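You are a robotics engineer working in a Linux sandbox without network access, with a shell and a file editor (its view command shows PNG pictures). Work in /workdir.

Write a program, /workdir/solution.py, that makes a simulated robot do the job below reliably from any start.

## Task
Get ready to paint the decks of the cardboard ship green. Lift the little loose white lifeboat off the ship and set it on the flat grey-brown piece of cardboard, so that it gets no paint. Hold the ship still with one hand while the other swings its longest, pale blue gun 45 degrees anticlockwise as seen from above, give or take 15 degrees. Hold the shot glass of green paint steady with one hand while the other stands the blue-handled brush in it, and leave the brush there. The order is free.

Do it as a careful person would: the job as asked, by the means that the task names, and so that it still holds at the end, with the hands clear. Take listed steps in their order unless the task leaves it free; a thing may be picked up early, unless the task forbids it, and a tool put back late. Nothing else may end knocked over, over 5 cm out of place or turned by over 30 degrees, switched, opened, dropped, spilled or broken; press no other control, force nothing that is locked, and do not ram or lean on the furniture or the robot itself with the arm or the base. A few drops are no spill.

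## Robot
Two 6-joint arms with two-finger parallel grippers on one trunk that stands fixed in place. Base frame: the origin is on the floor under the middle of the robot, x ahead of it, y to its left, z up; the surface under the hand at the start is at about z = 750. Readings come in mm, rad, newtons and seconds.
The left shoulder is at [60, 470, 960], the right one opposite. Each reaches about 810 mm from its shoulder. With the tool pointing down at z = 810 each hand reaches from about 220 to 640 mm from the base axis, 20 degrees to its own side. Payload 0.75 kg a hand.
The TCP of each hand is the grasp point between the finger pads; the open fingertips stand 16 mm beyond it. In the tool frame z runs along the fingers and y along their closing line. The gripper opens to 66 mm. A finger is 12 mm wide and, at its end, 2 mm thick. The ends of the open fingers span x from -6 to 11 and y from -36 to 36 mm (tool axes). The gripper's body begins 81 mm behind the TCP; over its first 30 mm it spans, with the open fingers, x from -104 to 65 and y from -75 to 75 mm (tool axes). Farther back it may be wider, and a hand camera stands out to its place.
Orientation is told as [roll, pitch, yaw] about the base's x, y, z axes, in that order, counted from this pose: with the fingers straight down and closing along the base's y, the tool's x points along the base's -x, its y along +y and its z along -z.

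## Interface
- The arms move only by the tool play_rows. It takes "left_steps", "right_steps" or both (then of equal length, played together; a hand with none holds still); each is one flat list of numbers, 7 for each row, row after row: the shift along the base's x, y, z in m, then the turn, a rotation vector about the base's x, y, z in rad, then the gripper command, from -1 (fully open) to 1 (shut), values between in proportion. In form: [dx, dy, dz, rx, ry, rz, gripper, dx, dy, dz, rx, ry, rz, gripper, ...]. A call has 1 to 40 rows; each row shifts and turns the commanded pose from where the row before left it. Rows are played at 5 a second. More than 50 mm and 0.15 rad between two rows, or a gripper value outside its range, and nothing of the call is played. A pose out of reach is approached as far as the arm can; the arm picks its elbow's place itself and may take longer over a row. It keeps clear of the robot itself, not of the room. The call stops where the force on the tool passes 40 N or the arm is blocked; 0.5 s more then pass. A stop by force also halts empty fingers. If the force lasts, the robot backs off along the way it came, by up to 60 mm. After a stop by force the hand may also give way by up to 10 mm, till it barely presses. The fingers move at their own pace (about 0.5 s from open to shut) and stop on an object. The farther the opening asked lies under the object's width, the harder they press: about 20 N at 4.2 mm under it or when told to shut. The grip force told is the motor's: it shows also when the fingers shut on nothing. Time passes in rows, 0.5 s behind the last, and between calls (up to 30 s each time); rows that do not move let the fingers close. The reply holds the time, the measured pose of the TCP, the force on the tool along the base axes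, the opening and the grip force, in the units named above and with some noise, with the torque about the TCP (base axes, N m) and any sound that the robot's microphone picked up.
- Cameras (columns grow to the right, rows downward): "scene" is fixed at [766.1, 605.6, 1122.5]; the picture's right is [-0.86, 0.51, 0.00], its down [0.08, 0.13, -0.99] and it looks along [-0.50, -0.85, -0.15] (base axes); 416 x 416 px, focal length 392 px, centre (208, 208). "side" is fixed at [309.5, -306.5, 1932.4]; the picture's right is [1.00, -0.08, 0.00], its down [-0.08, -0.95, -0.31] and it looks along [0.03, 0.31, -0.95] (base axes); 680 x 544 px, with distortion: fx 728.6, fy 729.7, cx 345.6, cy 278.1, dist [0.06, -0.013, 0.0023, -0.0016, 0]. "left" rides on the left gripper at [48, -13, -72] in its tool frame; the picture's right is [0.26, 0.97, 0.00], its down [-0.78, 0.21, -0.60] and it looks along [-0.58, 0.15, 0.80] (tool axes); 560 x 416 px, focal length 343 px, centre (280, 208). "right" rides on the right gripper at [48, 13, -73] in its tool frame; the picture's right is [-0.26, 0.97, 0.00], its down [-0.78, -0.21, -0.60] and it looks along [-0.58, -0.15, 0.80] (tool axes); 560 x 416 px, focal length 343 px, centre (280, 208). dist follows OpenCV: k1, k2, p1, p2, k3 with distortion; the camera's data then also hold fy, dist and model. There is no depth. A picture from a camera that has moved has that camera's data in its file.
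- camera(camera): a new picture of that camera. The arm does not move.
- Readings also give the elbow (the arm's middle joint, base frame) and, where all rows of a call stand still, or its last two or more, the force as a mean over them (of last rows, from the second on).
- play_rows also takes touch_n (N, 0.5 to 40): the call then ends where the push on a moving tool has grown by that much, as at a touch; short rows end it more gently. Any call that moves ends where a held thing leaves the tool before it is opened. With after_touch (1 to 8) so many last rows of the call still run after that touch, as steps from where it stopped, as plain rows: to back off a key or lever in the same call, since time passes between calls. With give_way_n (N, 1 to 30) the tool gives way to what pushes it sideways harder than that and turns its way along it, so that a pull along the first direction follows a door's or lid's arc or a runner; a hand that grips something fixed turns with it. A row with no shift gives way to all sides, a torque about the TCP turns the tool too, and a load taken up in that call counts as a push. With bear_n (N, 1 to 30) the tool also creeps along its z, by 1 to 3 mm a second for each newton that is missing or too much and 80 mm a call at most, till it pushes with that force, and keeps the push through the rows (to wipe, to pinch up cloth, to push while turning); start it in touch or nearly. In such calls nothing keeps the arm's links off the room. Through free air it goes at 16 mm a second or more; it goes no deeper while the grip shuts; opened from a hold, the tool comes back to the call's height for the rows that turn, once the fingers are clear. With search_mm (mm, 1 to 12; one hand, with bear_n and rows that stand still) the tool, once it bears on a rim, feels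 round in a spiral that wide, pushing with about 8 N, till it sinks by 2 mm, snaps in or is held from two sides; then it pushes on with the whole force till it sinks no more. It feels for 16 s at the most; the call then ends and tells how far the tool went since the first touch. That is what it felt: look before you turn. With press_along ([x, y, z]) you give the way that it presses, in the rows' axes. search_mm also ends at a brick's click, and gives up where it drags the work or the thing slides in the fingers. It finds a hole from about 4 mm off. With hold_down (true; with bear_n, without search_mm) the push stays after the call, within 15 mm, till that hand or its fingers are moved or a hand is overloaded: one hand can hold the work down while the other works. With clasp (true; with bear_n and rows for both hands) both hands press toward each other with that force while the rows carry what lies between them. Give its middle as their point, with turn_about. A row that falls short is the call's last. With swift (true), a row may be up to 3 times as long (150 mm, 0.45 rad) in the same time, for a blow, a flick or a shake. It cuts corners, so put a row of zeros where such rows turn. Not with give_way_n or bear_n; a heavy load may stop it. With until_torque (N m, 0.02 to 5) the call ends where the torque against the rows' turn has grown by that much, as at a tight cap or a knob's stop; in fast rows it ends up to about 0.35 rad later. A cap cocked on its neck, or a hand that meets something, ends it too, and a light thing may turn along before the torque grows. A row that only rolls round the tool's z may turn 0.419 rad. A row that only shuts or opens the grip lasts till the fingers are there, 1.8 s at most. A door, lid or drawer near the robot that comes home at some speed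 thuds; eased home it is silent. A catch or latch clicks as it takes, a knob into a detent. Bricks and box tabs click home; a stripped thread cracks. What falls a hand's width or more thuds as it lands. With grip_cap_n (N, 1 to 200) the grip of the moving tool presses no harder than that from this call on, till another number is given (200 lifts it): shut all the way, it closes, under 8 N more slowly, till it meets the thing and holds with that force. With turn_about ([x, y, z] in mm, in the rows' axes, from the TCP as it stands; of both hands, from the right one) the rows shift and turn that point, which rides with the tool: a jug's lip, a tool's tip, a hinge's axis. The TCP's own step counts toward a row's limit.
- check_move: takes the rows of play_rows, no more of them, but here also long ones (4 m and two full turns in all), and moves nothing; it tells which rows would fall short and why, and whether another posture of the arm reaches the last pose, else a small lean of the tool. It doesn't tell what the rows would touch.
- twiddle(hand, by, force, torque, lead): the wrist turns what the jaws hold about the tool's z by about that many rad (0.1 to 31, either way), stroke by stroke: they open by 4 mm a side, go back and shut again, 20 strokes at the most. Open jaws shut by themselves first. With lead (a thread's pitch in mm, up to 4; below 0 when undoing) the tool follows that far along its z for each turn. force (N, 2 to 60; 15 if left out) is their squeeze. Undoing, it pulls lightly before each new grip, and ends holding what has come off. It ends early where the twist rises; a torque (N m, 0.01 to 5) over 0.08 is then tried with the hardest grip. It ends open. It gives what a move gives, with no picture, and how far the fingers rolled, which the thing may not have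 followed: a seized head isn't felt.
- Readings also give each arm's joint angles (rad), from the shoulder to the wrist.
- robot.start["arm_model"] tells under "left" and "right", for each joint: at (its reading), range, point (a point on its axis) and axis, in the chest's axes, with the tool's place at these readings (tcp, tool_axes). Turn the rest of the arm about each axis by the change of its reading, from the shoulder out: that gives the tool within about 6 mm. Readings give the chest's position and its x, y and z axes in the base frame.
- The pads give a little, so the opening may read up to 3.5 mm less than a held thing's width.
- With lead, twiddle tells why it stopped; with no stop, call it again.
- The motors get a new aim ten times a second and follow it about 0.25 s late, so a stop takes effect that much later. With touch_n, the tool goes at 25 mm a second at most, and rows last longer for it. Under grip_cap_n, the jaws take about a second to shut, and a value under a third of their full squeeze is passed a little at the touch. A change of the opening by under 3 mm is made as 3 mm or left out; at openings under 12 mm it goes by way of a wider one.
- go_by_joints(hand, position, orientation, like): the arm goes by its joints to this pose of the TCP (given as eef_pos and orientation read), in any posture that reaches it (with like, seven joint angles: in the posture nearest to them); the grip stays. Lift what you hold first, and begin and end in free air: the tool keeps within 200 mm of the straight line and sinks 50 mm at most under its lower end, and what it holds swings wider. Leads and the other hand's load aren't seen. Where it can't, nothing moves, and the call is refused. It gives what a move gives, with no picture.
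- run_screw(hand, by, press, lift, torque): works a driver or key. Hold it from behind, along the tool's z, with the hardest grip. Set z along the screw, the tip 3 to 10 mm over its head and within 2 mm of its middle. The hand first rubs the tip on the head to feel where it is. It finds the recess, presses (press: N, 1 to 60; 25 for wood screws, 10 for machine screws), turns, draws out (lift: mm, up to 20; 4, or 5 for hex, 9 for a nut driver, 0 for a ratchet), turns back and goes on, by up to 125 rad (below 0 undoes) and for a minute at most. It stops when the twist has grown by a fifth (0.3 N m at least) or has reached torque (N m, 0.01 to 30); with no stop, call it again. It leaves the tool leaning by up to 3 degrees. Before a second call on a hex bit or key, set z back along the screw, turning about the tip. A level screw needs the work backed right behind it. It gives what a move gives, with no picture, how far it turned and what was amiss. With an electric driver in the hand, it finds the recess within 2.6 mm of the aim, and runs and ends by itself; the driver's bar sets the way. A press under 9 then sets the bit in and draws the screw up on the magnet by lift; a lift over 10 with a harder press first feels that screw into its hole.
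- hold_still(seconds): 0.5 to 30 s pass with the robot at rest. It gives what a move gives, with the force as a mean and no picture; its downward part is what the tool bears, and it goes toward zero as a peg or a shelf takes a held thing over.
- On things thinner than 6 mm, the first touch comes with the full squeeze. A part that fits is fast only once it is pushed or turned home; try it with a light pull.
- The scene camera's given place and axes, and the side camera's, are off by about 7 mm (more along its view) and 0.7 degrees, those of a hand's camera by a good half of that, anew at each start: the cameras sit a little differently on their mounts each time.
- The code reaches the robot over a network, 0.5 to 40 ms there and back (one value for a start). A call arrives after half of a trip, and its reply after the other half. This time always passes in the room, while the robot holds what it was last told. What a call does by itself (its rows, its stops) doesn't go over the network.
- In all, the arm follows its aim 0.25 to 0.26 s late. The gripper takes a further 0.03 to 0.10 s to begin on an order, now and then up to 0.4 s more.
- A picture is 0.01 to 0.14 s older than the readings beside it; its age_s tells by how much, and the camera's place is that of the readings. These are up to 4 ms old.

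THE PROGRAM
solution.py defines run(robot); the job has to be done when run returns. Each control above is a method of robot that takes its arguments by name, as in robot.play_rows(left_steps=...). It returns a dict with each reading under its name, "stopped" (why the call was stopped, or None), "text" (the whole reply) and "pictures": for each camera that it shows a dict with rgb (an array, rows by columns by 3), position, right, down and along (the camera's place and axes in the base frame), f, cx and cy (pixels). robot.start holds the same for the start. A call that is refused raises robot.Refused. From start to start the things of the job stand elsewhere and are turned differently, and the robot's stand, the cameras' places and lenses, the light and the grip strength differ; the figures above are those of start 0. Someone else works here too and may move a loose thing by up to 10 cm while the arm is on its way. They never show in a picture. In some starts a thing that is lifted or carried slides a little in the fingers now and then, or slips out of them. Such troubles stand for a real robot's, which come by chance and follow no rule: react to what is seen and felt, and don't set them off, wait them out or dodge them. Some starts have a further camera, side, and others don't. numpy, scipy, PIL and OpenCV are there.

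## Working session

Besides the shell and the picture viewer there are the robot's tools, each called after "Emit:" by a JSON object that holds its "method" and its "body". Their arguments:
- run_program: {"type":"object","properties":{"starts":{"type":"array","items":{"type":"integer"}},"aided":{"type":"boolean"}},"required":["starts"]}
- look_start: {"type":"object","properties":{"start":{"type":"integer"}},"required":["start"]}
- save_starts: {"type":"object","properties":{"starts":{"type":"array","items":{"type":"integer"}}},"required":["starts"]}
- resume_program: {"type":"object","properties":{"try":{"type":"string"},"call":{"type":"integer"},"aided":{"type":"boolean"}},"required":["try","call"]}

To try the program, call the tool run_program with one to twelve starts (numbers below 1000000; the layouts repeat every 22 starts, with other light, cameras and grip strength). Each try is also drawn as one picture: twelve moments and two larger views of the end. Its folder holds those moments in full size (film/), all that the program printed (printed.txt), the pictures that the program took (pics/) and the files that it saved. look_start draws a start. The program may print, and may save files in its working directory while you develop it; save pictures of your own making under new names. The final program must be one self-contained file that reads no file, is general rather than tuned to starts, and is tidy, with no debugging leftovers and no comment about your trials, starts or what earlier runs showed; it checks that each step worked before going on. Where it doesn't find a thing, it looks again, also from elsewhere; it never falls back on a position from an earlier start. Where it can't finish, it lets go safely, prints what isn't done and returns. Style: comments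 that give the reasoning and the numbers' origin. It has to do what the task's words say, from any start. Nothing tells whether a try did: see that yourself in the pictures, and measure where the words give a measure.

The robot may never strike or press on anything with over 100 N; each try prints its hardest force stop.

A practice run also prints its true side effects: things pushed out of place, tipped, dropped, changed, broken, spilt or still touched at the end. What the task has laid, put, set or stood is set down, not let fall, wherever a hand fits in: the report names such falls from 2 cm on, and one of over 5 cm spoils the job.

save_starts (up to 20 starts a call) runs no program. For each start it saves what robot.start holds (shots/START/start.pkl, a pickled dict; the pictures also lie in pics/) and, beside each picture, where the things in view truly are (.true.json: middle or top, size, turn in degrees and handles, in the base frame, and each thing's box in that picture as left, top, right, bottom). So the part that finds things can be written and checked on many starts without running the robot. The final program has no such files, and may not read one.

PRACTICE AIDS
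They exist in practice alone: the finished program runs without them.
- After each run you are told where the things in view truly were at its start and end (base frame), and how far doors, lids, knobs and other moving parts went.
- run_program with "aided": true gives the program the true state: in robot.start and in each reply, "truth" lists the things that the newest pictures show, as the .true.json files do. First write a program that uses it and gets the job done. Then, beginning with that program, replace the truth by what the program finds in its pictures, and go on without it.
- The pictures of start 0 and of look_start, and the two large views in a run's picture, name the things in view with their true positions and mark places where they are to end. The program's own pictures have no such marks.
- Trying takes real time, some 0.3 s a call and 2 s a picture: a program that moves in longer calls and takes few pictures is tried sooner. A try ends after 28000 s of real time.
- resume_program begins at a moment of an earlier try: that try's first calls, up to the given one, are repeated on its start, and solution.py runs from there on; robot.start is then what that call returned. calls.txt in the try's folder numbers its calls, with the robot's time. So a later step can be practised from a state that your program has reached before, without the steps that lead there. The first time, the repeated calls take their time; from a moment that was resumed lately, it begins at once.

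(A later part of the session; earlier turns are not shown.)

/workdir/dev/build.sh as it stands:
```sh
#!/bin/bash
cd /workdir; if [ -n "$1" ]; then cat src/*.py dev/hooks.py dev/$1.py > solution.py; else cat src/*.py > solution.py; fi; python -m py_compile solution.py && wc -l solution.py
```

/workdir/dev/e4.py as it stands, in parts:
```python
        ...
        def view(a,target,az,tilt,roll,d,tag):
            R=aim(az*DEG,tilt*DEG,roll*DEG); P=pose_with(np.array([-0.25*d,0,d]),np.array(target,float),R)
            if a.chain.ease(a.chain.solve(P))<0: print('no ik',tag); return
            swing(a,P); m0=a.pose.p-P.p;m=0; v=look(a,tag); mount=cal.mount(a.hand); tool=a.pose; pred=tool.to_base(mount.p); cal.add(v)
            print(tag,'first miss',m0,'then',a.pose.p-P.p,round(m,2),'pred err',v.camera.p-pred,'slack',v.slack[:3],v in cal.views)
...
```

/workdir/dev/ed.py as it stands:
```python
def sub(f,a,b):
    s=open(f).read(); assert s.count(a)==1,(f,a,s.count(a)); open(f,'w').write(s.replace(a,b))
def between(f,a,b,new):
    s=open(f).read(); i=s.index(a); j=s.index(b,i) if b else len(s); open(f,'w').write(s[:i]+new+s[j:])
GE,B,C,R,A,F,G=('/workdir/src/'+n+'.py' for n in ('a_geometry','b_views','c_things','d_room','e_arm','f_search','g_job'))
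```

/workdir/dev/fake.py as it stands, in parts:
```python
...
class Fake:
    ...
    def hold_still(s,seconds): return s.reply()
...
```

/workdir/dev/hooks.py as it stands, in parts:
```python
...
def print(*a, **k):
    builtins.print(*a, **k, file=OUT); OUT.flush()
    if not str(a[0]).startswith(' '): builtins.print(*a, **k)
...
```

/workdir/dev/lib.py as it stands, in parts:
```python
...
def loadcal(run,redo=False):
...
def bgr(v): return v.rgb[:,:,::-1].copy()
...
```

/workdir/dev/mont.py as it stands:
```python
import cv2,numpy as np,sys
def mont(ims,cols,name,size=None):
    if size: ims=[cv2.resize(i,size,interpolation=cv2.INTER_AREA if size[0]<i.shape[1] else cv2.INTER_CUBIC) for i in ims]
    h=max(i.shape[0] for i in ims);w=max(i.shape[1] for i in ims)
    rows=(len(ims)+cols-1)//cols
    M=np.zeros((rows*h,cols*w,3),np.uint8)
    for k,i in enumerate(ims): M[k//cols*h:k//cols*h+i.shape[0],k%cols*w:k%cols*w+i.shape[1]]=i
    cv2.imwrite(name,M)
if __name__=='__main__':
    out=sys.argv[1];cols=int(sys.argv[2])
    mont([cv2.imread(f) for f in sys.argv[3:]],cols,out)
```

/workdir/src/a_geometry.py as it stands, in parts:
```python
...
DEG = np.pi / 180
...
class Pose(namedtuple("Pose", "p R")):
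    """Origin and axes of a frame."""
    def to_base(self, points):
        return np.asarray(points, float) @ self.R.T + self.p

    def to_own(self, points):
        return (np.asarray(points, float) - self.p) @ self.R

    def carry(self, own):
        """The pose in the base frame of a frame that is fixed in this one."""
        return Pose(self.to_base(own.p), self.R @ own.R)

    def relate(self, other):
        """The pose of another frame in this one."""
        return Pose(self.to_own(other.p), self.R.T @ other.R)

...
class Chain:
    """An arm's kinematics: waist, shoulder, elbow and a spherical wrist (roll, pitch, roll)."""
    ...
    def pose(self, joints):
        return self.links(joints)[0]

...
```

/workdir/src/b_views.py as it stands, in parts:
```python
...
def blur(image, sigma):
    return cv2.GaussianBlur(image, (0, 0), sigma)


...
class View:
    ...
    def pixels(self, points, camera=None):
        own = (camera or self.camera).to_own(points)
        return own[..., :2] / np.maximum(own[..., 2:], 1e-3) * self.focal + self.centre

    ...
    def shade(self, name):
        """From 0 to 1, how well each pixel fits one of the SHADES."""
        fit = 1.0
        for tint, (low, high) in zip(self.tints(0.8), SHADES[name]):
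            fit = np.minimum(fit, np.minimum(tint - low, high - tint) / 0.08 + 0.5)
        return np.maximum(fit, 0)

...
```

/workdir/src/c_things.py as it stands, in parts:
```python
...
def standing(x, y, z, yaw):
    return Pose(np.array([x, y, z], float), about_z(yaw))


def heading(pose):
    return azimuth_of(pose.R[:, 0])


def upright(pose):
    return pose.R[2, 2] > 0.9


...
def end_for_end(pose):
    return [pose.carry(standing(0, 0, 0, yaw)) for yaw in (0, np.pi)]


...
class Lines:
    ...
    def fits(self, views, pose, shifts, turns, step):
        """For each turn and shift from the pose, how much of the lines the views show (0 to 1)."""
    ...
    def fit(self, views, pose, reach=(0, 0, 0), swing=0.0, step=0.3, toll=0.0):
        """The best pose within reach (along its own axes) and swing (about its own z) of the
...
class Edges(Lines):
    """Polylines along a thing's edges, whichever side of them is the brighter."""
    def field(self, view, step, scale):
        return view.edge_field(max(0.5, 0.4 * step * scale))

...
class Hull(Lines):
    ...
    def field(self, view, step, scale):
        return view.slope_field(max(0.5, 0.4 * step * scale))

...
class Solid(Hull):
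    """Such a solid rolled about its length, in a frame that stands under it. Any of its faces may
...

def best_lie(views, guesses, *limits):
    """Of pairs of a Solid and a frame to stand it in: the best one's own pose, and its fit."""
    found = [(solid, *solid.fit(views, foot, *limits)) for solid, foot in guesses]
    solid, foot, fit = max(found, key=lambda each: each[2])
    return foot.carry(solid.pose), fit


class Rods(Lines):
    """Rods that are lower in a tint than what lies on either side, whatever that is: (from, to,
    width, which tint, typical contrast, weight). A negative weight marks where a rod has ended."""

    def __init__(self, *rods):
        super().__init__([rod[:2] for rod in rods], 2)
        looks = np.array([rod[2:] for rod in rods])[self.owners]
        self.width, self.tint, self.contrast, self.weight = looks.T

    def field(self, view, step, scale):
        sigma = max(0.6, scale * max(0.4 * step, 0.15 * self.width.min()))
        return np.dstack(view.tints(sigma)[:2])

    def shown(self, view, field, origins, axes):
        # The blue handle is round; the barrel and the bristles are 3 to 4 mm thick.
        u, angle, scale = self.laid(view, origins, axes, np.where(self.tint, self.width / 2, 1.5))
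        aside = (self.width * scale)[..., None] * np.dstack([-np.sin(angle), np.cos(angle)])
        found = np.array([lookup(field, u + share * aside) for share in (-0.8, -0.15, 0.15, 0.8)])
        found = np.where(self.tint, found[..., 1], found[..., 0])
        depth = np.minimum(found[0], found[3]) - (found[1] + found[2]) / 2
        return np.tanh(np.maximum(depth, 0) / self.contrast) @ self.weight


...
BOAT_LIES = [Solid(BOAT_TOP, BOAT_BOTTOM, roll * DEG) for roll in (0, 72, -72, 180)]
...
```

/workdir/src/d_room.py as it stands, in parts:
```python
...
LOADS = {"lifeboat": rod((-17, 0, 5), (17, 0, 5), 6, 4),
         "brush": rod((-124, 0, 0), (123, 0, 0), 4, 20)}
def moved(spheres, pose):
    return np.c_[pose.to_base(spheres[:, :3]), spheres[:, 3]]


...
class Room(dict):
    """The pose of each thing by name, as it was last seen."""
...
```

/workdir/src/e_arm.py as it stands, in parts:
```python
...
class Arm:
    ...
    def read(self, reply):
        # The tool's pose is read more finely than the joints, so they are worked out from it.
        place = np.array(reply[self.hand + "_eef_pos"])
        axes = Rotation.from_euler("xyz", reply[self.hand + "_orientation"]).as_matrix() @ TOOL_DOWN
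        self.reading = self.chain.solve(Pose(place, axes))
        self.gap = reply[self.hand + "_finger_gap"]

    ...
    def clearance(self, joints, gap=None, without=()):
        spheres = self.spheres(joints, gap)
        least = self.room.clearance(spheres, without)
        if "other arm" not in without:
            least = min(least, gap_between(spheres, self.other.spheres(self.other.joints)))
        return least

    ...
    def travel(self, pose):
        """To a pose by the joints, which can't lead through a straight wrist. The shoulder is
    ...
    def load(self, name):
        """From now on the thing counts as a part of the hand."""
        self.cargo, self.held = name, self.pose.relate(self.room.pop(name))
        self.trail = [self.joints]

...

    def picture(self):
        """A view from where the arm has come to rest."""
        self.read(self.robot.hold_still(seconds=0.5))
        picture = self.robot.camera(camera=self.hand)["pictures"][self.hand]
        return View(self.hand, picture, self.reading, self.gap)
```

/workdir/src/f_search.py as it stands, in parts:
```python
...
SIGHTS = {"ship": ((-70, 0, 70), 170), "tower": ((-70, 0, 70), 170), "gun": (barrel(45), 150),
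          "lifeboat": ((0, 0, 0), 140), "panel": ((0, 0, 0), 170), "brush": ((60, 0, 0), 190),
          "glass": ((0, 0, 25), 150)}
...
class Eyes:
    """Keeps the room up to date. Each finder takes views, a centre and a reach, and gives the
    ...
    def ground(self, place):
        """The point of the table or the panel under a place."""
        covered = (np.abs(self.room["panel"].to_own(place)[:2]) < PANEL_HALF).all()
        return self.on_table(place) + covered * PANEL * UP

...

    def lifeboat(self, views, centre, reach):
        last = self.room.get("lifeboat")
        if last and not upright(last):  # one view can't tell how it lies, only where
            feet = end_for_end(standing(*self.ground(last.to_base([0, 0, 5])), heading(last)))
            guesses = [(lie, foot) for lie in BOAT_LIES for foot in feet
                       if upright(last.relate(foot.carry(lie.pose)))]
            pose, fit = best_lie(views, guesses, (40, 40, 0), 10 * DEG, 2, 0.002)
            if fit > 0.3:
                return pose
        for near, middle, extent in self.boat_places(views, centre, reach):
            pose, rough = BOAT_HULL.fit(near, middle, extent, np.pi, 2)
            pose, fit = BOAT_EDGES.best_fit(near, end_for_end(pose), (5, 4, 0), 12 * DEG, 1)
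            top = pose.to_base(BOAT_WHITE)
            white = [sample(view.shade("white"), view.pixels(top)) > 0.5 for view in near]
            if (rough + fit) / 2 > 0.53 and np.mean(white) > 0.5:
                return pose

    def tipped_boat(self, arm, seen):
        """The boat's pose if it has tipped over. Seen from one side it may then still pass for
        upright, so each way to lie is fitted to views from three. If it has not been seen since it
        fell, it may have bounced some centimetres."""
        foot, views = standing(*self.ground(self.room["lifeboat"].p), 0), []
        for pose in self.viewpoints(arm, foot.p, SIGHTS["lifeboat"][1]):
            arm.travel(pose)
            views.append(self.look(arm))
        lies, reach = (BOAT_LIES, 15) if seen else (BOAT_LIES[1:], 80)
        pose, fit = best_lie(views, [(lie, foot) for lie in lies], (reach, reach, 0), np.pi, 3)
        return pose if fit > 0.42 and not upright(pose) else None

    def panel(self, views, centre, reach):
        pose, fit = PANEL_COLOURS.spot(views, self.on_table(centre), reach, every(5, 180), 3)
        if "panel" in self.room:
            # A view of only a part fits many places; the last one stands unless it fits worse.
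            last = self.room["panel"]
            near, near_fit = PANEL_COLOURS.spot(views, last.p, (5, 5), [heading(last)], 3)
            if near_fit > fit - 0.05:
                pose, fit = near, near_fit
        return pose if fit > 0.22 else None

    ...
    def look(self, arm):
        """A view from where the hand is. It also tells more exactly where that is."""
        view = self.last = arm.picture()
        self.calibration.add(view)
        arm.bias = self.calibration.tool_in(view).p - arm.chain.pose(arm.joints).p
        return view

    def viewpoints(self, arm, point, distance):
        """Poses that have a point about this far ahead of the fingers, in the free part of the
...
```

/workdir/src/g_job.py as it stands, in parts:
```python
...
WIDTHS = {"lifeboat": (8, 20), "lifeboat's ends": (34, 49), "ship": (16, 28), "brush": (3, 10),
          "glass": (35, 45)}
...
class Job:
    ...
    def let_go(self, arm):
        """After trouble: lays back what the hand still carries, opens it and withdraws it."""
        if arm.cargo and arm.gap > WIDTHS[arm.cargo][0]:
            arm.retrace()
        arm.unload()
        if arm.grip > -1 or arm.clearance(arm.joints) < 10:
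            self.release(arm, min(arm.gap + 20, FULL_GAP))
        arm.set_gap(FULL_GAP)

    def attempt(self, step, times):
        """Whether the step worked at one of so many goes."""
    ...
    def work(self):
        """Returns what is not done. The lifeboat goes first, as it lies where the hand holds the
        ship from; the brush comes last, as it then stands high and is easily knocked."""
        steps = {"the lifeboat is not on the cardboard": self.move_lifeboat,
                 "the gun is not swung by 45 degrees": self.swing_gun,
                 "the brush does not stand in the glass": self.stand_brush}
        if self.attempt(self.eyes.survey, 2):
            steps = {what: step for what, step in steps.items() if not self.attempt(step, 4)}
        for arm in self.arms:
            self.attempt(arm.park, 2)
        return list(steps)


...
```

Emit:
{"method": "run_program", "body": {"starts": [134,1012], "aided": true}}

```text
start 134: the program ran to its end; ended at 1007 s after 540 calls; force stops 0; side effects: lifeboat doesn't lie flat; picture: runs/032_start134/film.png
truly, at the start (base frame, mm): lifeboat middle [570.0, -118.0, 806.0], turned -90.0 degrees; cardboard test panel middle [256.0, 12.0, 751.0], turned 101.0 degrees; cardboard ship middle [585.0, 34.0, 843.0], turned -96.0 degrees; gun turret middle [593.0, 121.0, 849.0], turned to 0.0 degrees (shut 0.0, open 70.0); shot glass of paint middle [391.0, 107.0, 775.0], turned 154.0 degrees; flat paint brush middle [327.0, -146.0, 754.0], turned 3.0 degrees; red flag middle [584.0, 12.0, 938.0], turned -96.0 degrees
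truly, at the end (base frame, mm): lifeboat middle [331.0, 9.0, 756.0], turned 125.0 degrees; cardboard test panel middle [256.0, 12.0, 751.0], turned 101.0 degrees; cardboard ship middle [585.0, 33.0, 843.0], turned -96.0 degrees; gun turret middle [584.0, 116.0, 849.0], turned to 45.0 degrees (shut 0.0, open 70.0); shot glass of paint middle [394.0, 107.0, 775.0], turned 154.0 degrees; flat paint brush middle [338.0, 106.0, 863.0], turned 1.0 degrees; round paint brush middle [465.0, -496.0, 753.0], turned 88.0 degrees; red paint pot cap middle [560.0, -515.0, 798.0], turned -90.0 degrees; empty shot glass middle [540.0, -425.0, 775.0], turned -90.0 degrees; red paint pot middle [560.0, -515.0, 775.0], turned -90.0 degrees; sponge middle [505.0, -325.0, 766.0]
truly, parts that move: gun turret turns from 0 (shut) to 70 (open) degrees: 0 at the start, -0.3 to 45.1 on the way, 45 at the end; dryer switch slides from 0 (shut) to 22 (open) mm: -0 at the start, -0 to -0 on the way, -0 at the end; lamp arm turns from 0 (shut) to 35 (open) degrees: 0 at the start, 0 to 0 on the way, 0 at the end
Trouble: the right arm was stopped: stopped in row 5 (right hand): the held thing left the tool; the commanded pose is now the measured one
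Trouble: the lifeboat is not to be seen
tipped? False -72 [ 346. -146.  757.] true [447.0, -112.0, 756.0] [46.0, 16.0, 10.0]
Trouble: the right fingers are 0 mm apart, not on the lifeboat's ends
Trouble: the lifeboat is not to be seen
tipped? False 72 [ 362. -152.  757.] true [446.0, -108.0, 756.0] [46.0, 16.0, 10.0]
Trouble: the lifeboat is never where it was seen before
Trouble: the lifeboat is not to be seen
tipped? False -72 [ 447. -109.  757.] true [446.0, -108.0, 756.0] [46.0, 16.0, 10.0]
Trouble: the right arm was stopped: stopped in row 8 (right hand): the held thing left the tool; the commanded pose is now the measured one
Not done: the lifeboat is not on the cardboard.

start 1012: the program ran to its end; ended at 359 s after 237 calls; force stops 0; side effects: none; picture: runs/032_start1012/film.png
truly, at the start (base frame, mm): lifeboat middle [570.0, -118.0, 806.0], turned -90.0 degrees; cardboard test panel middle [235.0, 43.0, 751.0], turned -88.0 degrees; cardboard ship middle [585.0, 34.0, 843.0], turned -96.0 degrees; gun turret middle [593.0, 121.0, 849.0], turned to 0.0 degrees (shut 0.0, open 70.0); shot glass of paint middle [416.0, 53.0, 775.0], turned -105.0 degrees; flat paint brush middle [459.0, -113.0, 754.0], turned 83.0 degrees; red flag middle [584.0, 12.0, 938.0], turned -96.0 degrees
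truly, at the end (base frame, mm): lifeboat middle [233.0, 43.0, 757.0], turned -53.0 degrees; cardboard test panel middle [236.0, 45.0, 751.0], turned -88.0 degrees; cardboard ship middle [584.0, 34.0, 843.0], turned -96.0 degrees; gun turret middle [582.0, 118.0, 849.0], turned to 44.9 degrees (shut 0.0, open 70.0); shot glass of paint middle [418.0, 53.0, 775.0], turned -105.0 degrees; flat paint brush middle [365.0, 47.0, 868.0], turned 7.0 degrees; round paint brush middle [465.0, -496.0, 753.0], turned 88.0 degrees; red paint pot cap middle [560.0, -515.0, 798.0], turned -90.0 degrees; empty shot glass middle [540.0, -425.0, 775.0], turned -90.0 degrees; red paint pot middle [560.0, -515.0, 775.0], turned -90.0 degrees; sponge middle [505.0, -325.0, 766.0]
truly, parts that move: gun turret turns from 0 (shut) to 70 (open) degrees: 0 at the start, -0.4 to 44.9 on the way, 44.9 at the end; lamp arm turns from 0 (shut) to 35 (open) degrees: 0 at the start, 0 to 0 on the way, 0 at the end
All steps are done and checked.
```

```bash
cd /workdir/dev; cat > h7.py <<'EOF'
import pickle,sys,numpy as np
D=pickle.load(open(f'/workdir/runs/{sys.argv[1]}/log.pkl','rb'))
from lib import *
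np.set_printoptions(precision=1,suppress=True,linewidth=200)
ch=Chain(D['start'],'right')
T=[e for e in D['trace'] if e['hand']=='right']
ks=[k for k,e in enumerate(T) if e['load']=='lifeboat']
show=sorted({j for k in ks for j in range(k-2,k+2)})
for j in show:
    e=T[j]
    P=ch.pose(e['reading']); b=e['truth'].get('lifeboat')
    print(e['n'],'%.1f'%e['t'],P.p,'gap %.1f'%e['gap'],e['load'],b and (b['centre'],b['yaw'],P.to_own(b['centre']).round(1)),e['sound'],(e['stopped'] or '')[:60])
EOF
python -W ignore h7.py 032_start134; grep -v approach ../runs/032_start134/dev.txt | cut -c1-170 | head -130
```

```text
15 114.2 [561.6 -91.1 819.7] gap 27.9 None ([562.0, -89.0, 805.0], -96.0, array([ 3.9, -0.3, 14.3])) [] 
15 117.1 [563.  -90.3 821.1] gap 15.0 None ([564.0, -88.0, 805.0], -95.0, array([ 4.3, -0.7, 15.7])) [] 
15 118.6 [ 560.8 -104.2  821.6] gap 15.0 lifeboat ([562.0, -102.0, 805.0], -96.0, array([ 4.5, -1. , 16.2])) [] 
15 120.1 [ 560.  -120.7  822.3] gap 15.0 lifeboat ([561.0, -118.0, 806.0], -95.0, array([ 3.9, -0.7, 16.1])) [] 
15 121.6 [ 560.  -120.8  839.5] gap 15.0 lifeboat ([561.0, -118.0, 823.0], -95.0, array([ 4.1, -0.7, 16.2])) [] 
15 123.8 [ 471.2 -132.6  843.9] gap 15.0 lifeboat ([473.0, -130.0, 827.0], -95.0, array([ 4.4, -1.5, 16.5])) [] 
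15 125.3 [ 469.4 -131.1  797. ] gap 15.0 lifeboat ([471.0, -129.0, 780.0], -95.0, array([ 5. , -1.4, 16.4])) [] 
15 127.2 [420.7 -99.3 796.2] gap 0.0 lifeboat ([447.0, -112.0, 756.0], -76.0, array([ 29.5, -25.6,  30.7])) [] stopped in row 5 (right hand): the held thing left the tool;
15 128.7 [ 420.5 -100.   795.9] gap 20.1 None ([447.0, -112.0, 756.0], -76.0, array([ 28.6, -25.9,  30.8])) [] 
79 791.2 [ 449.  -109.7  767.4] gap 65.6 None ([446.0, -108.0, 756.0], -74.0, array([ 0.1, -2.9, 11.5])) [] 
79 794.3 [ 449.4 -109.4  767.8] gap 44.5 None ([446.0, -108.0, 756.0], -74.0, array([-0.3, -2.7, 12.1])) [] 
79 796.1 [ 449.6 -108.9  779.7] gap 44.5 lifeboat ([446.0, -107.0, 768.0], -74.0, array([-0.4, -3.3, 11.9])) [] 
79 798.2 [388.8 -55.3 781.1] gap 44.5 lifeboat ([386.0, -51.0, 772.0], -123.0, array([-1.4, -2.1, 10.1])) [] 
79 800.8 [338.7  -9.8 789.9] gap 25.8 lifeboat ([331.0, 9.0, 756.0], 125.0, array([-2.3, -5.3, 39.1])) [] stopped in row 8 (right hand): the held thing left the tool;
79 803.2 [378.9 -42.  780.8] gap 0.0 lifeboat ([331.0, 9.0, 756.0], 125.0, array([-54.5, -11.3,  49.1])) [] 
79 805.3 [440.8 -97.2 779.5] gap 0.0 lifeboat ([331.0, 9.0, 756.0], 125.0, array([ -79.6, -126. ,   41. ])) [] 
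79 807.2 [ 449.9 -109.   770.3] gap 0.0 lifeboat ([331.0, 9.0, 756.0], 125.0, array([ -73.3, -149.1,   25.8])) [] 
79 809.2 [ 449.6 -109.3  769. ] gap 20.1 None ([331.0, 9.0, 756.0], 125.0, array([ -73.2, -149.2,   24.5])) [] 
 12:ship f0.70 d[0. 0.] 0
 12:lifeboat f0.75 f0.59 f0.49 [ 569. -112.  801.]
 13:ship f0.66 d[ 0.2 -1. ] -0
 13:lifeboat f0.93 f0.78 f0.66 d[28.2  7.9] -4
 14:ship f0.66 d[0.  0.3] 0
 14:lifeboat f0.88 f0.76 f0.55 d[-0.  -0.3] 0
 hold lifeboat 15.0
Trouble: the right arm was stopped: stopped in row 5 (right hand): the held thing left the tool; the commanded pose is now the measured one
 15:lifeboat f0.00 f0.00 f0.00 s0.34 f0.00 f0.00 f0.00 NONE
 16:lifeboat f0.00 f0.00 f0.00 s0.33 f0.00 f0.00 f0.00 NONE
 16:lifeboat f0.00 f0.00 f0.00 s0.60 f0.00 f0.00 f0.00 NONE
 17:ship f0.68 d[-0.2 -0. ] 0
 17:lifeboat f0.34 f0.47 f0.36 f0.00 f0.00 f0.00 s0.34 f0.00 f0.00 f0.00 NONE
 17:ship f0.66 d[0. 0.] 0
 17:lifeboat f0.34 f0.47 f0.36 f0.00 f0.00 f0.00 s0.67 f0.00 f0.00 f0.00 NONE
 18:ship f0.71 d[ 0.  -0.5] -0
 18:lifeboat f0.29 f0.30 f0.34 f0.00 f0.00 f0.00 s0.62 f0.00 f0.00 f0.00 NONE
 18:ship f0.68 d[0. 0.] 0
 18:lifeboat f0.24 f0.43 f0.31 f0.00 f0.00 f0.00 s0.51 f0.00 f0.00 f0.00 NONE
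 19:ship f0.75 d[0. 0.] 0
 19:lifeboat f0.36 f0.32 f0.26 f0.00 f0.00 f0.00 s0.65 f0.00 f0.00 f0.00 NONE
 19:ship f0.69 d[0. 0.] 0
 19:lifeboat f0.22 f0.30 f0.40 f0.00 f0.00 f0.00 s0.51 f0.00 f0.00 f0.00 NONE
 20:ship f0.71 d[0. 0.] 0
 20:lifeboat f0.48 f0.42 f0.31 f0.00 f0.00 f0.00 s0.62 f0.00 f0.00 f0.00 NONE
 20:lifeboat f0.21 f0.32 f0.24 f0.00 f0.00 f0.00 s0.34 f0.00 f0.00 f0.00 NONE
 21:lifeboat f0.35 f0.37 f0.30 s0.34 f0.00 f0.00 f0.00 NONE
 21:lifeboat f0.21 f0.32 f0.23 f0.35 f0.37 f0.30 s0.34 f0.00 f0.00 f0.00 NONE
 22:lifeboat f0.50 f0.33 f0.32 s0.47 f0.16 f0.28 f0.30 NONE
 22:lifeboat f0.21 f0.32 f0.23 f0.26 f0.24 f0.18 s0.39 f0.00 f0.00 f0.00 NONE
 23:lifeboat f0.40 f0.43 f0.30 s0.34 f0.00 f0.00 f0.00 NONE
 23:lifeboat f0.21 f0.32 f0.23 f0.24 f0.26 f0.21 s0.31 f0.00 f0.00 f0.00 NONE
 29:lifeboat f0.21 f0.32 f0.24 f0.24 f0.26 f0.22 s0.75 f0.00 f0.00 f0.00 NONE
Trouble: the lifeboat is not to be seen
tipped? False -72 [ 346. -146.  757.] true [447.0, -112.0, 756.0] [46.0, 16.0, 10.0]
 33:lifeboat f0.47 f0.51 f0.38 f0.58 f0.55 d[18.7  0.4] -175
 34:lifeboat f0.43 f0.52 d[ 8.  -0.9] 179
 35:lifeboat f0.55 f0.47 d[22.7  0.1] 179
 36:lifeboat f0.52 f0.49 d[-8.1  0. ] 1
 hold lifeboat's ends 0.0
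Trouble: the right fingers are 0 mm apart, not on the lifeboat's ends
 37:lifeboat f0.45 f0.26 f0.20 s0.34 f0.00 f0.00 f0.00 NONE
 38:lifeboat f0.34 f0.16 f0.12 s0.33 f0.00 f0.00 f0.00 NONE
 38:lifeboat f0.26 f0.09 f0.07 s0.69 f0.00 f0.00 f0.00 NONE
 39:lifeboat f0.00 f0.00 f0.00 s0.34 f0.00 f0.00 f0.00 NONE
 39:lifeboat f0.26 f0.09 f0.07 s0.64 f0.00 f0.00 f0.00 NONE
 40:ship f0.72 d[0. 0.] -0
 40:lifeboat f0.26 f0.37 f0.31 f0.00 f0.00 f0.00 s0.62 f0.00 f0.00 f0.00 NONE
 40:ship f0.65 d[0. 0.] 0
 40:lifeboat f0.26 f0.37 f0.31 f0.26 f0.09 f0.07 s0.61 f0.00 f0.00 f0.00 NONE
 41:ship f0.76 d[0. 0.] 0
 41:lifeboat f0.37 f0.31 f0.26 f0.00 f0.00 f0.00 s0.62 f0.00 f0.00 f0.00 NONE
 41:ship f0.67 d[0. 0.] 0
 41:lifeboat f0.25 f0.29 f0.28 f0.26 f0.09 f0.07 s0.60 f0.00 f0.00 f0.00 NONE
 42:ship f0.70 d[0. 0.] 0
 42:lifeboat f0.49 f0.43 f0.33 f0.00 f0.00 f0.00 s0.62 f0.00 f0.00 f0.00 NONE
 42:lifeboat f0.20 f0.26 f0.23 f0.26 f0.09 f0.07 s0.58 f0.00 f0.00 f0.00 NONE
 43:lifeboat f0.32 f0.36 f0.30 s0.34 f0.00 f0.00 f0.00 NONE
 43:lifeboat f0.20 f0.26 f0.23 f0.17 f0.08 f0.04 s0.41 f0.00 f0.00 f0.00 NONE
 44:lifeboat f0.45 f0.35 f0.34 s0.39 f0.15 f0.06 f0.06 NONE
 44:lifeboat f0.20 f0.26 f0.23 f0.25 f0.25 f0.19 s0.42 f0.00 f0.00 f0.00 NONE
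 45:lifeboat f0.36 f0.34 f0.41 s0.34 f0.00 f0.00 f0.00 NONE
 45:lifeboat f0.20 f0.26 f0.23 f0.25 f0.26 f0.22 s0.34 f0.00 f0.00 f0.00 NONE
 51:lifeboat f0.20 f0.26 f0.23 f0.25 f0.26 f0.22 s0.75 f0.00 f0.00 f0.00 NONE
Trouble: the lifeboat is not to be seen
tipped? False 72 [ 362. -152.  757.] true [446.0, -108.0, 756.0] [46.0, 16.0, 10.0]
 55:lifeboat f0.49 f0.46 f0.42 f0.40 f0.38 d[-18.7  -3.8] 11
 56:lifeboat f0.59 f0.55 d[-23.5   4.7] -7
 57:lifeboat f0.40 f0.37 d[-16.8  -1. ] 11
 58:lifeboat f0.47 f0.40 d[-0.7 -2.9] -6
 59:lifeboat f0.45 f0.51 d[-6.8  3.8] 172
Trouble: the lifeboat is never where it was seen before
 60:ship f0.65 d[0. 0.] 0
 60:lifeboat f0.30 f0.18 f0.07 f0.00 f0.00 f0.00 s0.34 f0.00 f0.00 f0.00 NONE
 61:lifeboat f0.00 f0.00 f0.00 s0.33 f0.00 f0.00 f0.00 NONE
 61:ship f0.71 d[0. 0.] 0
 61:lifeboat f0.30 f0.18 f0.07 f0.00 f0.00 f0.00 s0.59 f0.00 f0.00 f0.00 NONE
 62:lifeboat f0.00 f0.00 f0.00 s0.34 f0.00 f0.00 f0.00 NONE
 62:ship f0.66 d[0. 0.] 0
 62:lifeboat f0.30 f0.18 f0.07 f0.00 f0.00 f0.00 s0.56 f0.00 f0.00 f0.00 NONE
 63:ship f0.70 d[0. 0.] 0
 63:lifeboat f0.28 f0.29 f0.35 f0.00 f0.00 f0.00 s0.66 f0.00 f0.00 f0.00 NONE
 63:ship f0.67 d[0. 0.] 0
 63:lifeboat f0.20 f0.14 f0.14 f0.00 f0.00 f0.00 s0.62 f0.00 f0.00 f0.00 NONE
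 64:ship f0.76 d[0. 0.] 0
 64:lifeboat f0.33 f0.30 f0.27 f0.00 f0.00 f0.00 s0.64 f0.00 f0.00 f0.00 NONE
 64:ship f0.68 d[0. 0.] 0
 64:lifeboat f0.21 f0.28 f0.24 f0.00 f0.00 f0.00 s0.56 f0.00 f0.00 f0.00 NONE
 65:ship f0.70 d[-0.   0.3] 0
 65:lifeboat f0.50 f0.42 f0.32 f0.00 f0.00 f0.00 s0.62 f0.00 f0.00 f0.00 NONE
 65:lifeboat f0.17 f0.31 f0.25 f0.00 f0.00 f0.00 s0.44 f0.00 f0.00 f0.00 NONE
 66:lifeboat f0.35 f0.37 f0.29 s0.34 f0.00 f0.00 f0.00 NONE
 66:lifeboat f0.17 f0.31 f0.25 f0.35 f0.37 f0.29 s0.44 f0.00 f0.00 f0.00 NONE
 67:lifeboat f0.47 f0.34 f0.33 s0.46 f0.16 f0.06 f0.08 NONE
 67:lifeboat f0.17 f0.31 f0.25 f0.25 f0.23 f0.18 s0.41 f0.00 f0.00 f0.00 NONE
 68:lifeboat f0.41 f0.43 f0.31 s0.34 f0.00 f0.00 f0.00 NONE
 68:lifeboat f0.17 f0.32 f0.25 f0.25 f0.26 f0.22 s0.30 f0.00 f0.00 f0.00 NONE
 74:lifeboat f0.17 f0.31 f0.25 f0.25 f0.26 f0.22 s0.70 f0.00 f0.00 f0.00 NONE
Trouble: the lifeboat is not to be seen
tipped? False -72 [ 447. -109.  757.] true [446.0, -108.0, 756.0] [46.0, 16.0, 10.0]
 78:lifeboat f0.49 f0.56 f0.40 f0.76 f0.56 d[-5.8 -0.1] -177
 hold lifeboat's ends 44.5
Trouble: the right arm was stopped: stopped in row 8 (right hand): the held thing left the tool; the commanded pose is now the measured one
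 79:ship f0.66 d[0. 0.] -0
 80:tower f0.82 d[-0.  -0.7] 0
 hold ship 22.8
 81:gun f0.34 s0.36 f0.24 f0.80 f0.80 d[-0.5 -2.5] -0
 82:gun f0.63 f0.67 f0.68 d[0.3 0.4] -1
 83:brush s0.74 f0.70 f0.68 f0.85 d[10.  -0.9] -1
 84:brush s0.63 f0.66 f0.66 f0.45 d[ 1.3 -0.5] 1
 hold brush 6.5
 hold brush 6.5
 85:glass s0.82 f0.79 d[1. 2.] 0
 hold glass 38.8
 hold brush 6.5
 86:brush_turn -1.9
 87:brush_shift f0.48 [-0.   0.4 -0. ]
 89:brush f0.67 d[5.4 7.1] -4
Not done: the lifeboat is not on the cardboard.
```

```bash
cd /workdir/dev; cat > h8.py <<'EOF'
from lib import *
cal,V,D=loadcal('032_start134')
ims=[]
for k in (30,31,32,52,53,54,75,76,77):
    v=V[k]; im=bgr(v); u=v.pixels(np.array([447,-109,757.])); cv2.circle(im,tuple(int(x) for x in u),45,(0,0,255),1); ims.append(im)
mont(ims,3,'/tmp/m.png')
EOF
python -W ignore h8.py
```

```text
(no output)
```

View /tmp/m.png

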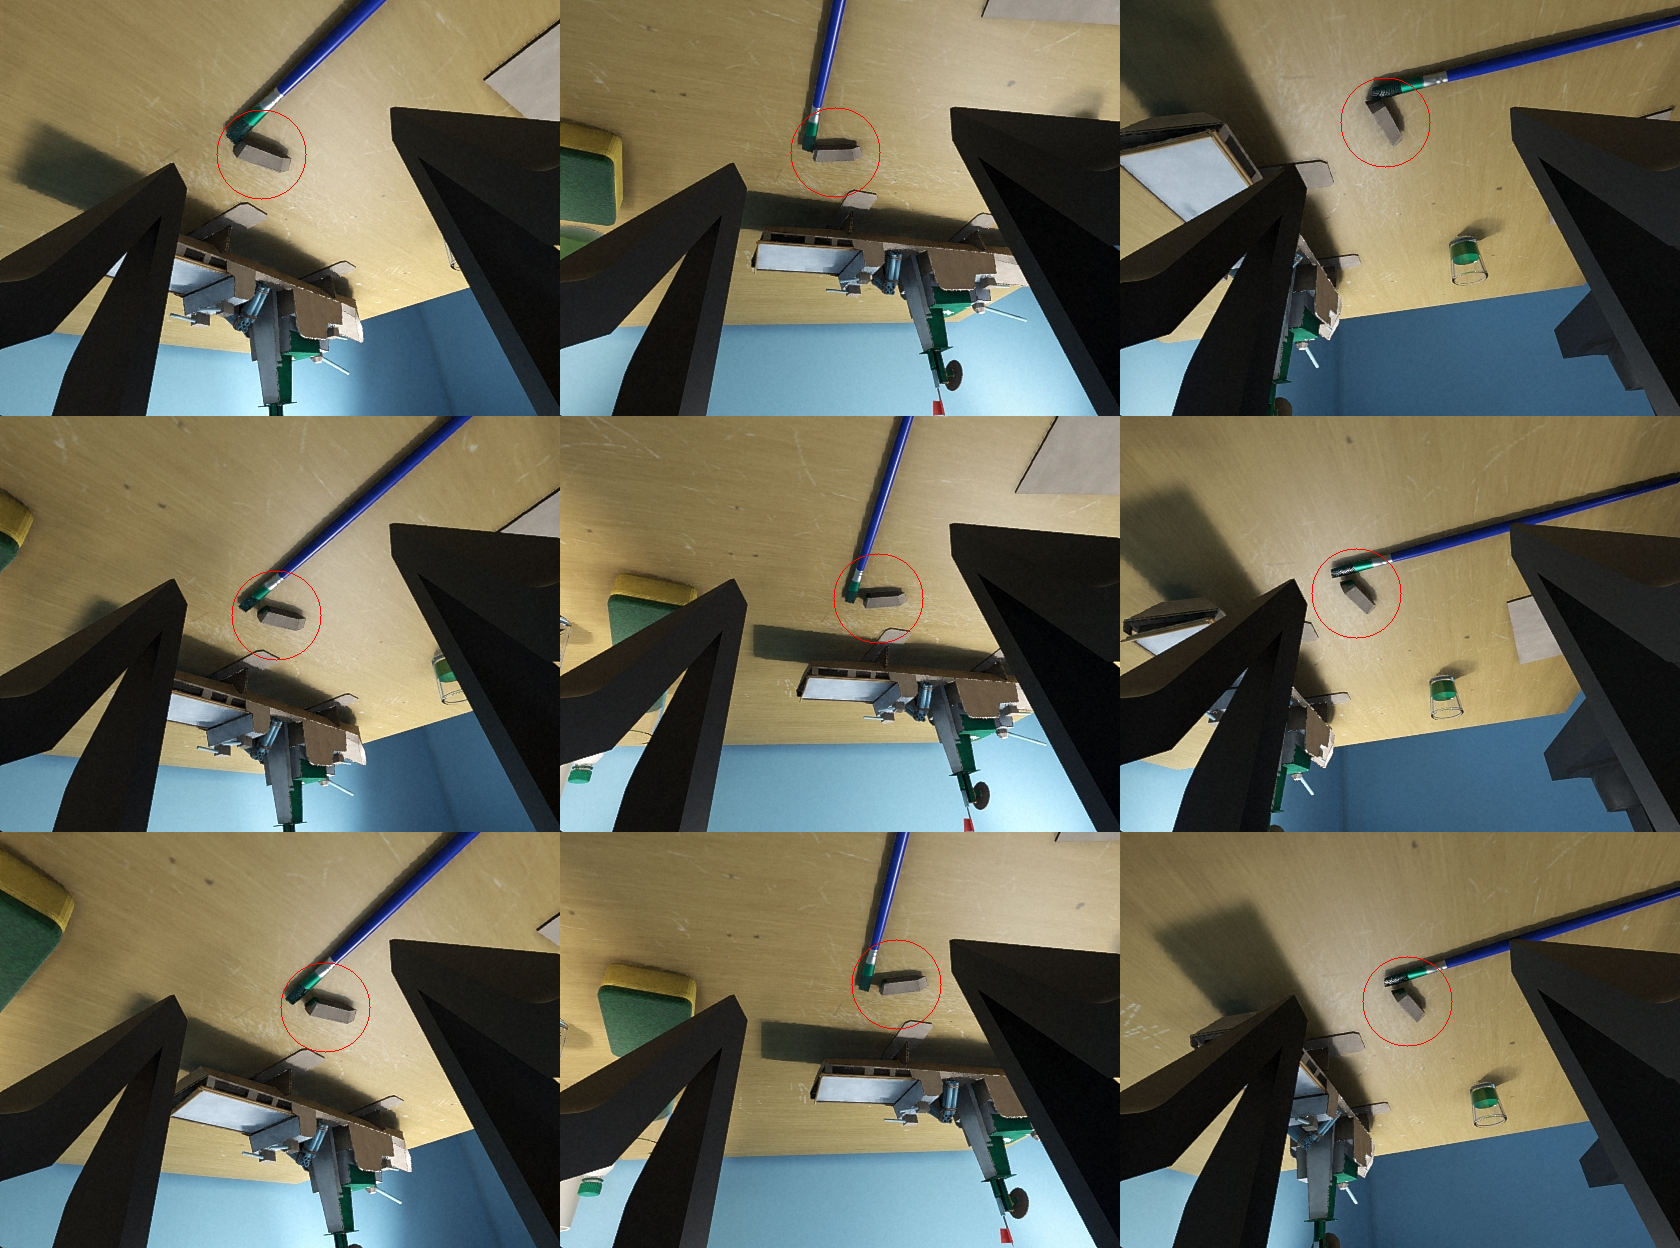

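```bash
cd /workdir/dev; cat > h9.py <<'EOF'
from lib import *
import time,lib
S=[s for s in pickle.load(open('/workdir/dev/tipset.pkl','rb')) if len(s['far'])>=3 and s['boat'][1][2,2]<.9]
S=[dict(run=s['run'],far=s['far'][:3],at=Pose(*s['boat']).to_base([0,0,5]),room=s['room']) for s in S[::2]]
S=[dict(run='032_start134',far=f,at=np.array([447,-110,757.])) for f in ([30,31,32],[52,53,54],[75,76,77])]+S
def f0(self,view,step,scale): return Edges.field(self,view,step,scale)
def f1(self,view,step,scale):
    k=int(4*scale)*2+1
    return Edges.field(self,view,step,scale)*(1-cv2.dilate(np.clip(np.maximum(view.shade('blue'),view.shade('green')),0,1),np.ones((k,k))))[...,None]
def f2(self,view,step,scale):
    k=int(7*scale)*2+1
    return Edges.field(self,view,step,scale)*np.clip(cv2.dilate(blur(np.clip(view.shade('pale'),0,1),1.5*scale),np.ones((k,k)))*2-.5,0,1)[...,None]
for s in S[int(sys.argv[1])::2]:
    cal,V,D=loadcal(s['run']); views=[V[k] for k in s['far']]
    room=Room({n:Pose(*p) for n,p in D['log'][s['far'][0]]['room'].items()}); E=Eyes([],cal,room)
    foot=standing(*E.ground(s['at']),0); out=[]
    sh=np.array(list(itertools.product(np.arange(-99,100,3),np.arange(-99,100,3),[0]))); far=np.linalg.norm(sh,axis=1)>30
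    for f in (f0,f1,f2):
        Solid.field=f; tr=[]; fa=[]
        for l in BOAT_LIES[1:]:
            turns=np.arange(-np.pi,np.pi,3/l.radius); F=l.fits(views,foot,sh,turns,3)
            for m,o in ((~far,tr),(far,fa)):
                k,j=np.unravel_index(np.where(m,F,-9).argmax(),F.shape)
                o.append((F[k,j],l.fit(views,standing(*foot.p+sh[j],turns[k]),(3,3,0),3/l.radius,1.5)[1]))
        out.append('c %.2f/%.2f f %.2f/%.2f'%(np.max(tr,0)[0],np.max(fa,0)[0],np.max(tr,0)[1],np.max(fa,0)[1]))
    print(s['run'][-3:],s['far'][0],*out,sep=' | ',flush=True)
EOF
(timeout 570 python -W ignore h9.py 0 > /tmp/a0.txt 2>&1 &  timeout 570 python -W ignore h9.py 1 > /tmp/a1.txt 2>&1; wait); cat /tmp/a0.txt /tmp/a1.txt
```

```text
134 | 30 | c 0.38/0.43 f 0.59/0.48 | c 0.34/0.41 f 0.55/0.46 | c 0.38/0.38 f 0.59/0.46
134 | 75 | c 0.37/0.44 f 0.64/0.51 | c 0.30/0.44 f 0.50/0.51 | c 0.37/0.42 f 0.64/0.48
103 | 26 | c 0.51/0.31 f 0.71/0.37 | c 0.51/0.31 f 0.71/0.37 | c 0.51/0.31 f 0.71/0.37
112 | 16 | c 0.47/0.26 f 0.70/0.36 | c 0.47/0.26 f 0.70/0.36 | c 0.47/0.26 f 0.70/0.36
113 | 20 | c 0.42/0.17 f 0.59/0.36 | c 0.42/0.17 f 0.59/0.36 | c 0.42/0.17 f 0.59/0.34
115 | 29 | c 0.40/0.30 f 0.59/0.43 | c 0.40/0.30 f 0.59/0.43 | c 0.40/0.30 f 0.59/0.39
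120 | 20 | c 0.41/0.39 f 0.71/0.43 | c 0.41/0.25 f 0.71/0.38 | c 0.41/0.32 f 0.71/0.40
124 | 16 | c 0.43/0.34 f 0.67/0.44 | c 0.43/0.25 f 0.67/0.30 | c 0.43/0.25 f 0.67/0.30
126 | 16 | c 0.46/0.26 f 0.67/0.33 | c 0.46/0.26 f 0.67/0.33 | c 0.46/0.25 f 0.67/0.33
128 | 20 | c 0.40/0.22 f 0.57/0.28 | c 0.40/0.22 f 0.57/0.28 | c 0.40/0.22 f 0.57/0.28
134 | 52 | c 0.37/0.42 f 0.53/0.49 | c 0.31/0.39 f 0.48/0.50 | c 0.37/0.37 f 0.54/0.52
103 | 17 | c 0.47/0.28 f 0.65/0.35 | c 0.47/0.28 f 0.65/0.35 | c 0.47/0.29 f 0.65/0.36
106 | 17 | c 0.39/0.30 f 0.64/0.37 | c 0.39/0.22 f 0.64/0.29 | c 0.39/0.22 f 0.64/0.28
112 | 24 | c 0.46/0.31 f 0.65/0.42 | c 0.46/0.31 f 0.65/0.42 | c 0.46/0.28 f 0.65/0.40
115 | 21 | c 0.45/0.26 f 0.64/0.29 | c 0.45/0.26 f 0.64/0.29 | c 0.45/0.26 f 0.64/0.29
118 | 21 | c 0.43/0.30 f 0.66/0.41 | c 0.43/0.30 f 0.66/0.41 | c 0.43/0.30 f 0.66/0.41
120 | 28 | c 0.33/0.32 f 0.53/0.35 | c 0.33/0.32 f 0.53/0.35 | c 0.33/0.32 f 0.53/0.35
124 | 24 | c 0.36/0.42 f 0.58/0.46 | c 0.36/0.27 f 0.58/0.32 | c 0.36/0.30 f 0.58/0.32
126 | 24 | c 0.31/0.33 f 0.45/0.37 | c 0.31/0.33 f 0.45/0.37 | c 0.31/0.33 f 0.45/0.37
```

```bash
cd /workdir/dev; cat > h10.py <<'EOF'
from lib import *
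import time,lib
S=[s for s in pickle.load(open('/workdir/dev/tipset.pkl','rb')) if len(s['far'])>=3 and s['boat'][1][2,2]<.9]
S=[dict(run=s['run'],far=s['far'][:3],at=Pose(*s['boat']).to_base([0,0,5])) for s in S if s['run'][-3:] in ('120','124','126','115')]
S=[dict(run='032_start134',far=f,at=np.array([447,-110,757.])) for f in ([30,31,32],[52,53,54],[75,76,77])]+S
for s in S[int(sys.argv[1])::2]:
    cal,V,D=loadcal(s['run']); views=[V[k] for k in s['far']]
    room=Room({n:Pose(*p) for n,p in D['log'][s['far'][0]]['room'].items()}); E=Eyes([],cal,room)
    rng=np.random.default_rng(s['far'][0]); c=s['at']+[*rng.uniform(-40,40,2),0]; t=time.time(); res=[]
    for x,y in itertools.product(range(-60,61,40),repeat=2):
        foot=standing(*E.ground(c+[x,y,0]),0)
        p,f=best_lie(views,[(l,foot) for l in BOAT_LIES[1:]],(20,20,0),np.pi,3)
        res.append((f,np.linalg.norm(p.to_base([0,0,5])-s['at']),room.clearance(moved(LOADS['lifeboat'],p),['table'])))
    print(s['run'][-3:],s['far'][0],*['%.2f d%.0f c%.0f'%r for r in sorted(res)[::-1][:5]],'%.0fs'%(time.time()-t),sep=' | ',flush=True)
EOF
(timeout 570 python -W ignore h10.py 0 > /tmp/a0.txt 2>&1 &  timeout 570 python -W ignore h10.py 1 > /tmp/a1.txt 2>&1; wait); cat /tmp/a0.txt /tmp/a1.txt
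```

```text
134 | 30 | 0.59 d3 c0 | 0.53 d4 c-4 | 0.48 d74 c-8 | 0.47 d72 c-8 | 0.38 d94 c-8 | 22s
134 | 75 | 0.64 d7 c4 | 0.64 d7 c4 | 0.49 d70 c-2 | 0.49 d70 c-2 | 0.45 d37 c-3 | 21s
115 | 21 | 0.64 d1 c67 | 0.50 d3 c68 | 0.32 d83 c55 | 0.31 d86 c50 | 0.29 d63 c77 | 21s
115 | 29 | 0.59 d1 c73 | 0.59 d1 c73 | 0.59 d1 c73 | 0.44 d2 c73 | 0.33 d85 c78 | 20s
120 | 20 | 0.71 d2 c60 | 0.70 d2 c59 | 0.39 d77 c-3 | 0.39 d71 c-7 | 0.38 d69 c-5 | 20s
120 | 28 | 0.51 d8 c122 | 0.50 d8 c123 | 0.49 d10 c124 | 0.36 d50 c85 | 0.36 d127 c1 | 20s
124 | 16 | 0.67 d5 c87 | 0.67 d5 c86 | 0.66 d5 c86 | 0.45 d6 c80 | 0.44 d95 c4 | 20s
124 | 24 | 0.58 d5 c64 | 0.50 d16 c70 | 0.49 d17 c70 | 0.49 d16 c70 | 0.43 d70 c3 | 21s
126 | 16 | 0.67 d2 c85 | 0.67 d2 c85 | 0.67 d2 c86 | 0.59 d3 c86 | 0.33 d89 c82 | 20s
126 | 24 | 0.45 d1 c48 | 0.45 d2 c48 | 0.38 d59 c68 | 0.37 d76 c78 | 0.36 d43 c9 | 19s
134 | 52 | 0.63 d7 c5 | 0.63 d7 c5 | 0.52 d6 c3 | 0.51 d85 c-6 | 0.50 d5 c2 | 22s
115 | 16 | 0.66 d2 c76 | 0.66 d2 c76 | 0.66 d2 c76 | 0.50 d6 c80 | 0.32 d70 c62 | 20s
115 | 25 | 0.64 d2 c62 | 0.63 d2 c61 | 0.38 d84 c64 | 0.37 d84 c67 | 0.35 d85 c81 | 20s
120 | 16 | 0.66 d4 c105 | 0.66 d4 c106 | 0.66 d4 c105 | 0.65 d6 c106 | 0.41 d69 c43 | 20s
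120 | 24 | 0.58 d6 c67 | 0.57 d6 c67 | 0.50 d10 c70 | 0.45 d10 c71 | 0.39 d81 c-7 | 20s
120 | 32 | 0.71 d1 c116 | 0.71 d2 c116 | 0.36 d63 c54 | 0.36 d62 c106 | 0.35 d55 c65 | 20s
124 | 20 | 0.67 d3 c92 | 0.66 d3 c93 | 0.38 d56 c62 | 0.32 d64 c46 | 0.32 d53 c51 | 20s
124 | 28 | 0.51 d10 c88 | 0.48 d12 c88 | 0.48 d12 c87 | 0.46 d121 c5 | 0.43 d95 c8 | 21s
126 | 20 | 0.65 d2 c67 | 0.65 d2 c67 | 0.41 d43 c58 | 0.40 d55 c47 | 0.39 d61 c12 | 21s
```

```bash
cd /workdir/dev; cat > /tmp/e.py <<'EOF'
from ed import *
between(C,'def best_lie(','class Rods(Lines):','')
between(F,'''    def lifeboat(self, views''','''        for near, middle, extent in self.boat_places''','''    def boat_lie(self, views, guesses, *limits):
        """Fits pairs of a Solid and the frame that it stands in; gives the best pose and its fit.
        The brush's and the ship's edges fit nearly as well, but the boat can't lie inside them."""
        best = None, 0
        for lie, foot in guesses:
            foot, fit = lie.fit(views, foot, *limits)
            pose = foot.carry(lie.pose)
            inside = -self.room.clearance(moved(LOADS["lifeboat"], pose), ["table"])
            if fit > best[1] and inside < 3:
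                best = pose, fit
        return best

    def lifeboat(self, views, centre, reach):
        last = self.room.get("lifeboat")
        if last and not upright(last):  # one view can't tell how it lies, only where
            feet = end_for_end(standing(*self.ground(last.to_base([0, 0, 5])), heading(last)))
            guesses = [(lie, foot) for lie in BOAT_LIES for foot in feet
                       if upright(last.relate(foot.carry(lie.pose)))]
            pose, fit = self.boat_lie(views, guesses, (40, 40, 0), 10 * DEG, 2, 0.002)
            if fit > 0.3:
                return pose
''')
between(F,'''    def tipped_boat(self''','''    def panel(self''','''    def tipped_boat(self, arm, seen):
        """The boat's pose if it has tipped over. Seen from one side it may then still pass for
        upright, so each way to lie is fitted to views from three. If it has not been seen since it
        fell, it is sought 8 cm round; square by square, as only the fine fit tells it for sure."""
        place, views = self.ground(self.room["lifeboat"].p), []
        for pose in self.viewpoints(arm, place, SIGHTS["lifeboat"][1]):
            arm.travel(pose)
            views.append(self.look(arm))
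        lies, steps = (BOAT_LIES, [0]) if seen else (BOAT_LIES[1:], [-60, -20, 20, 60])
        guesses = ((lie, standing(*self.ground(place + [x, y, 0]), 0))
                   for lie, x, y in itertools.product(lies, steps, steps))
        pose, fit = self.boat_lie(views, guesses, (20, 20, 0), np.pi, 3)
        return pose if fit > 0.42 and not upright(pose) else None

''')
sub(A,'''    def picture(self):
        """A view from where the arm has come to rest."""
        self.read(self.robot.hold_still(seconds=0.5))
''','''    def rest(self):
        self.read(self.robot.hold_still(seconds=0.5))

    def picture(self):
        """A view from where the arm has come to rest."""
        self.rest()
''')
sub(G,'''        if arm.cargo and arm.gap > WIDTHS[arm.cargo][0]:
''','''        arm.rest()  # fingers that have just lost their hold are still closing
        if arm.cargo and arm.gap > WIDTHS[arm.cargo][0]:
''')
sub(G,"not self.attempt(step, 4)","not self.attempt(step, 8)")
EOF
PYTHONPATH=. python /tmp/e.py; cd ..; dev/build.sh r7; awk 'length>100{print FILENAME": "FNR}' src/*.py
```

```text
1959 solution.py
```

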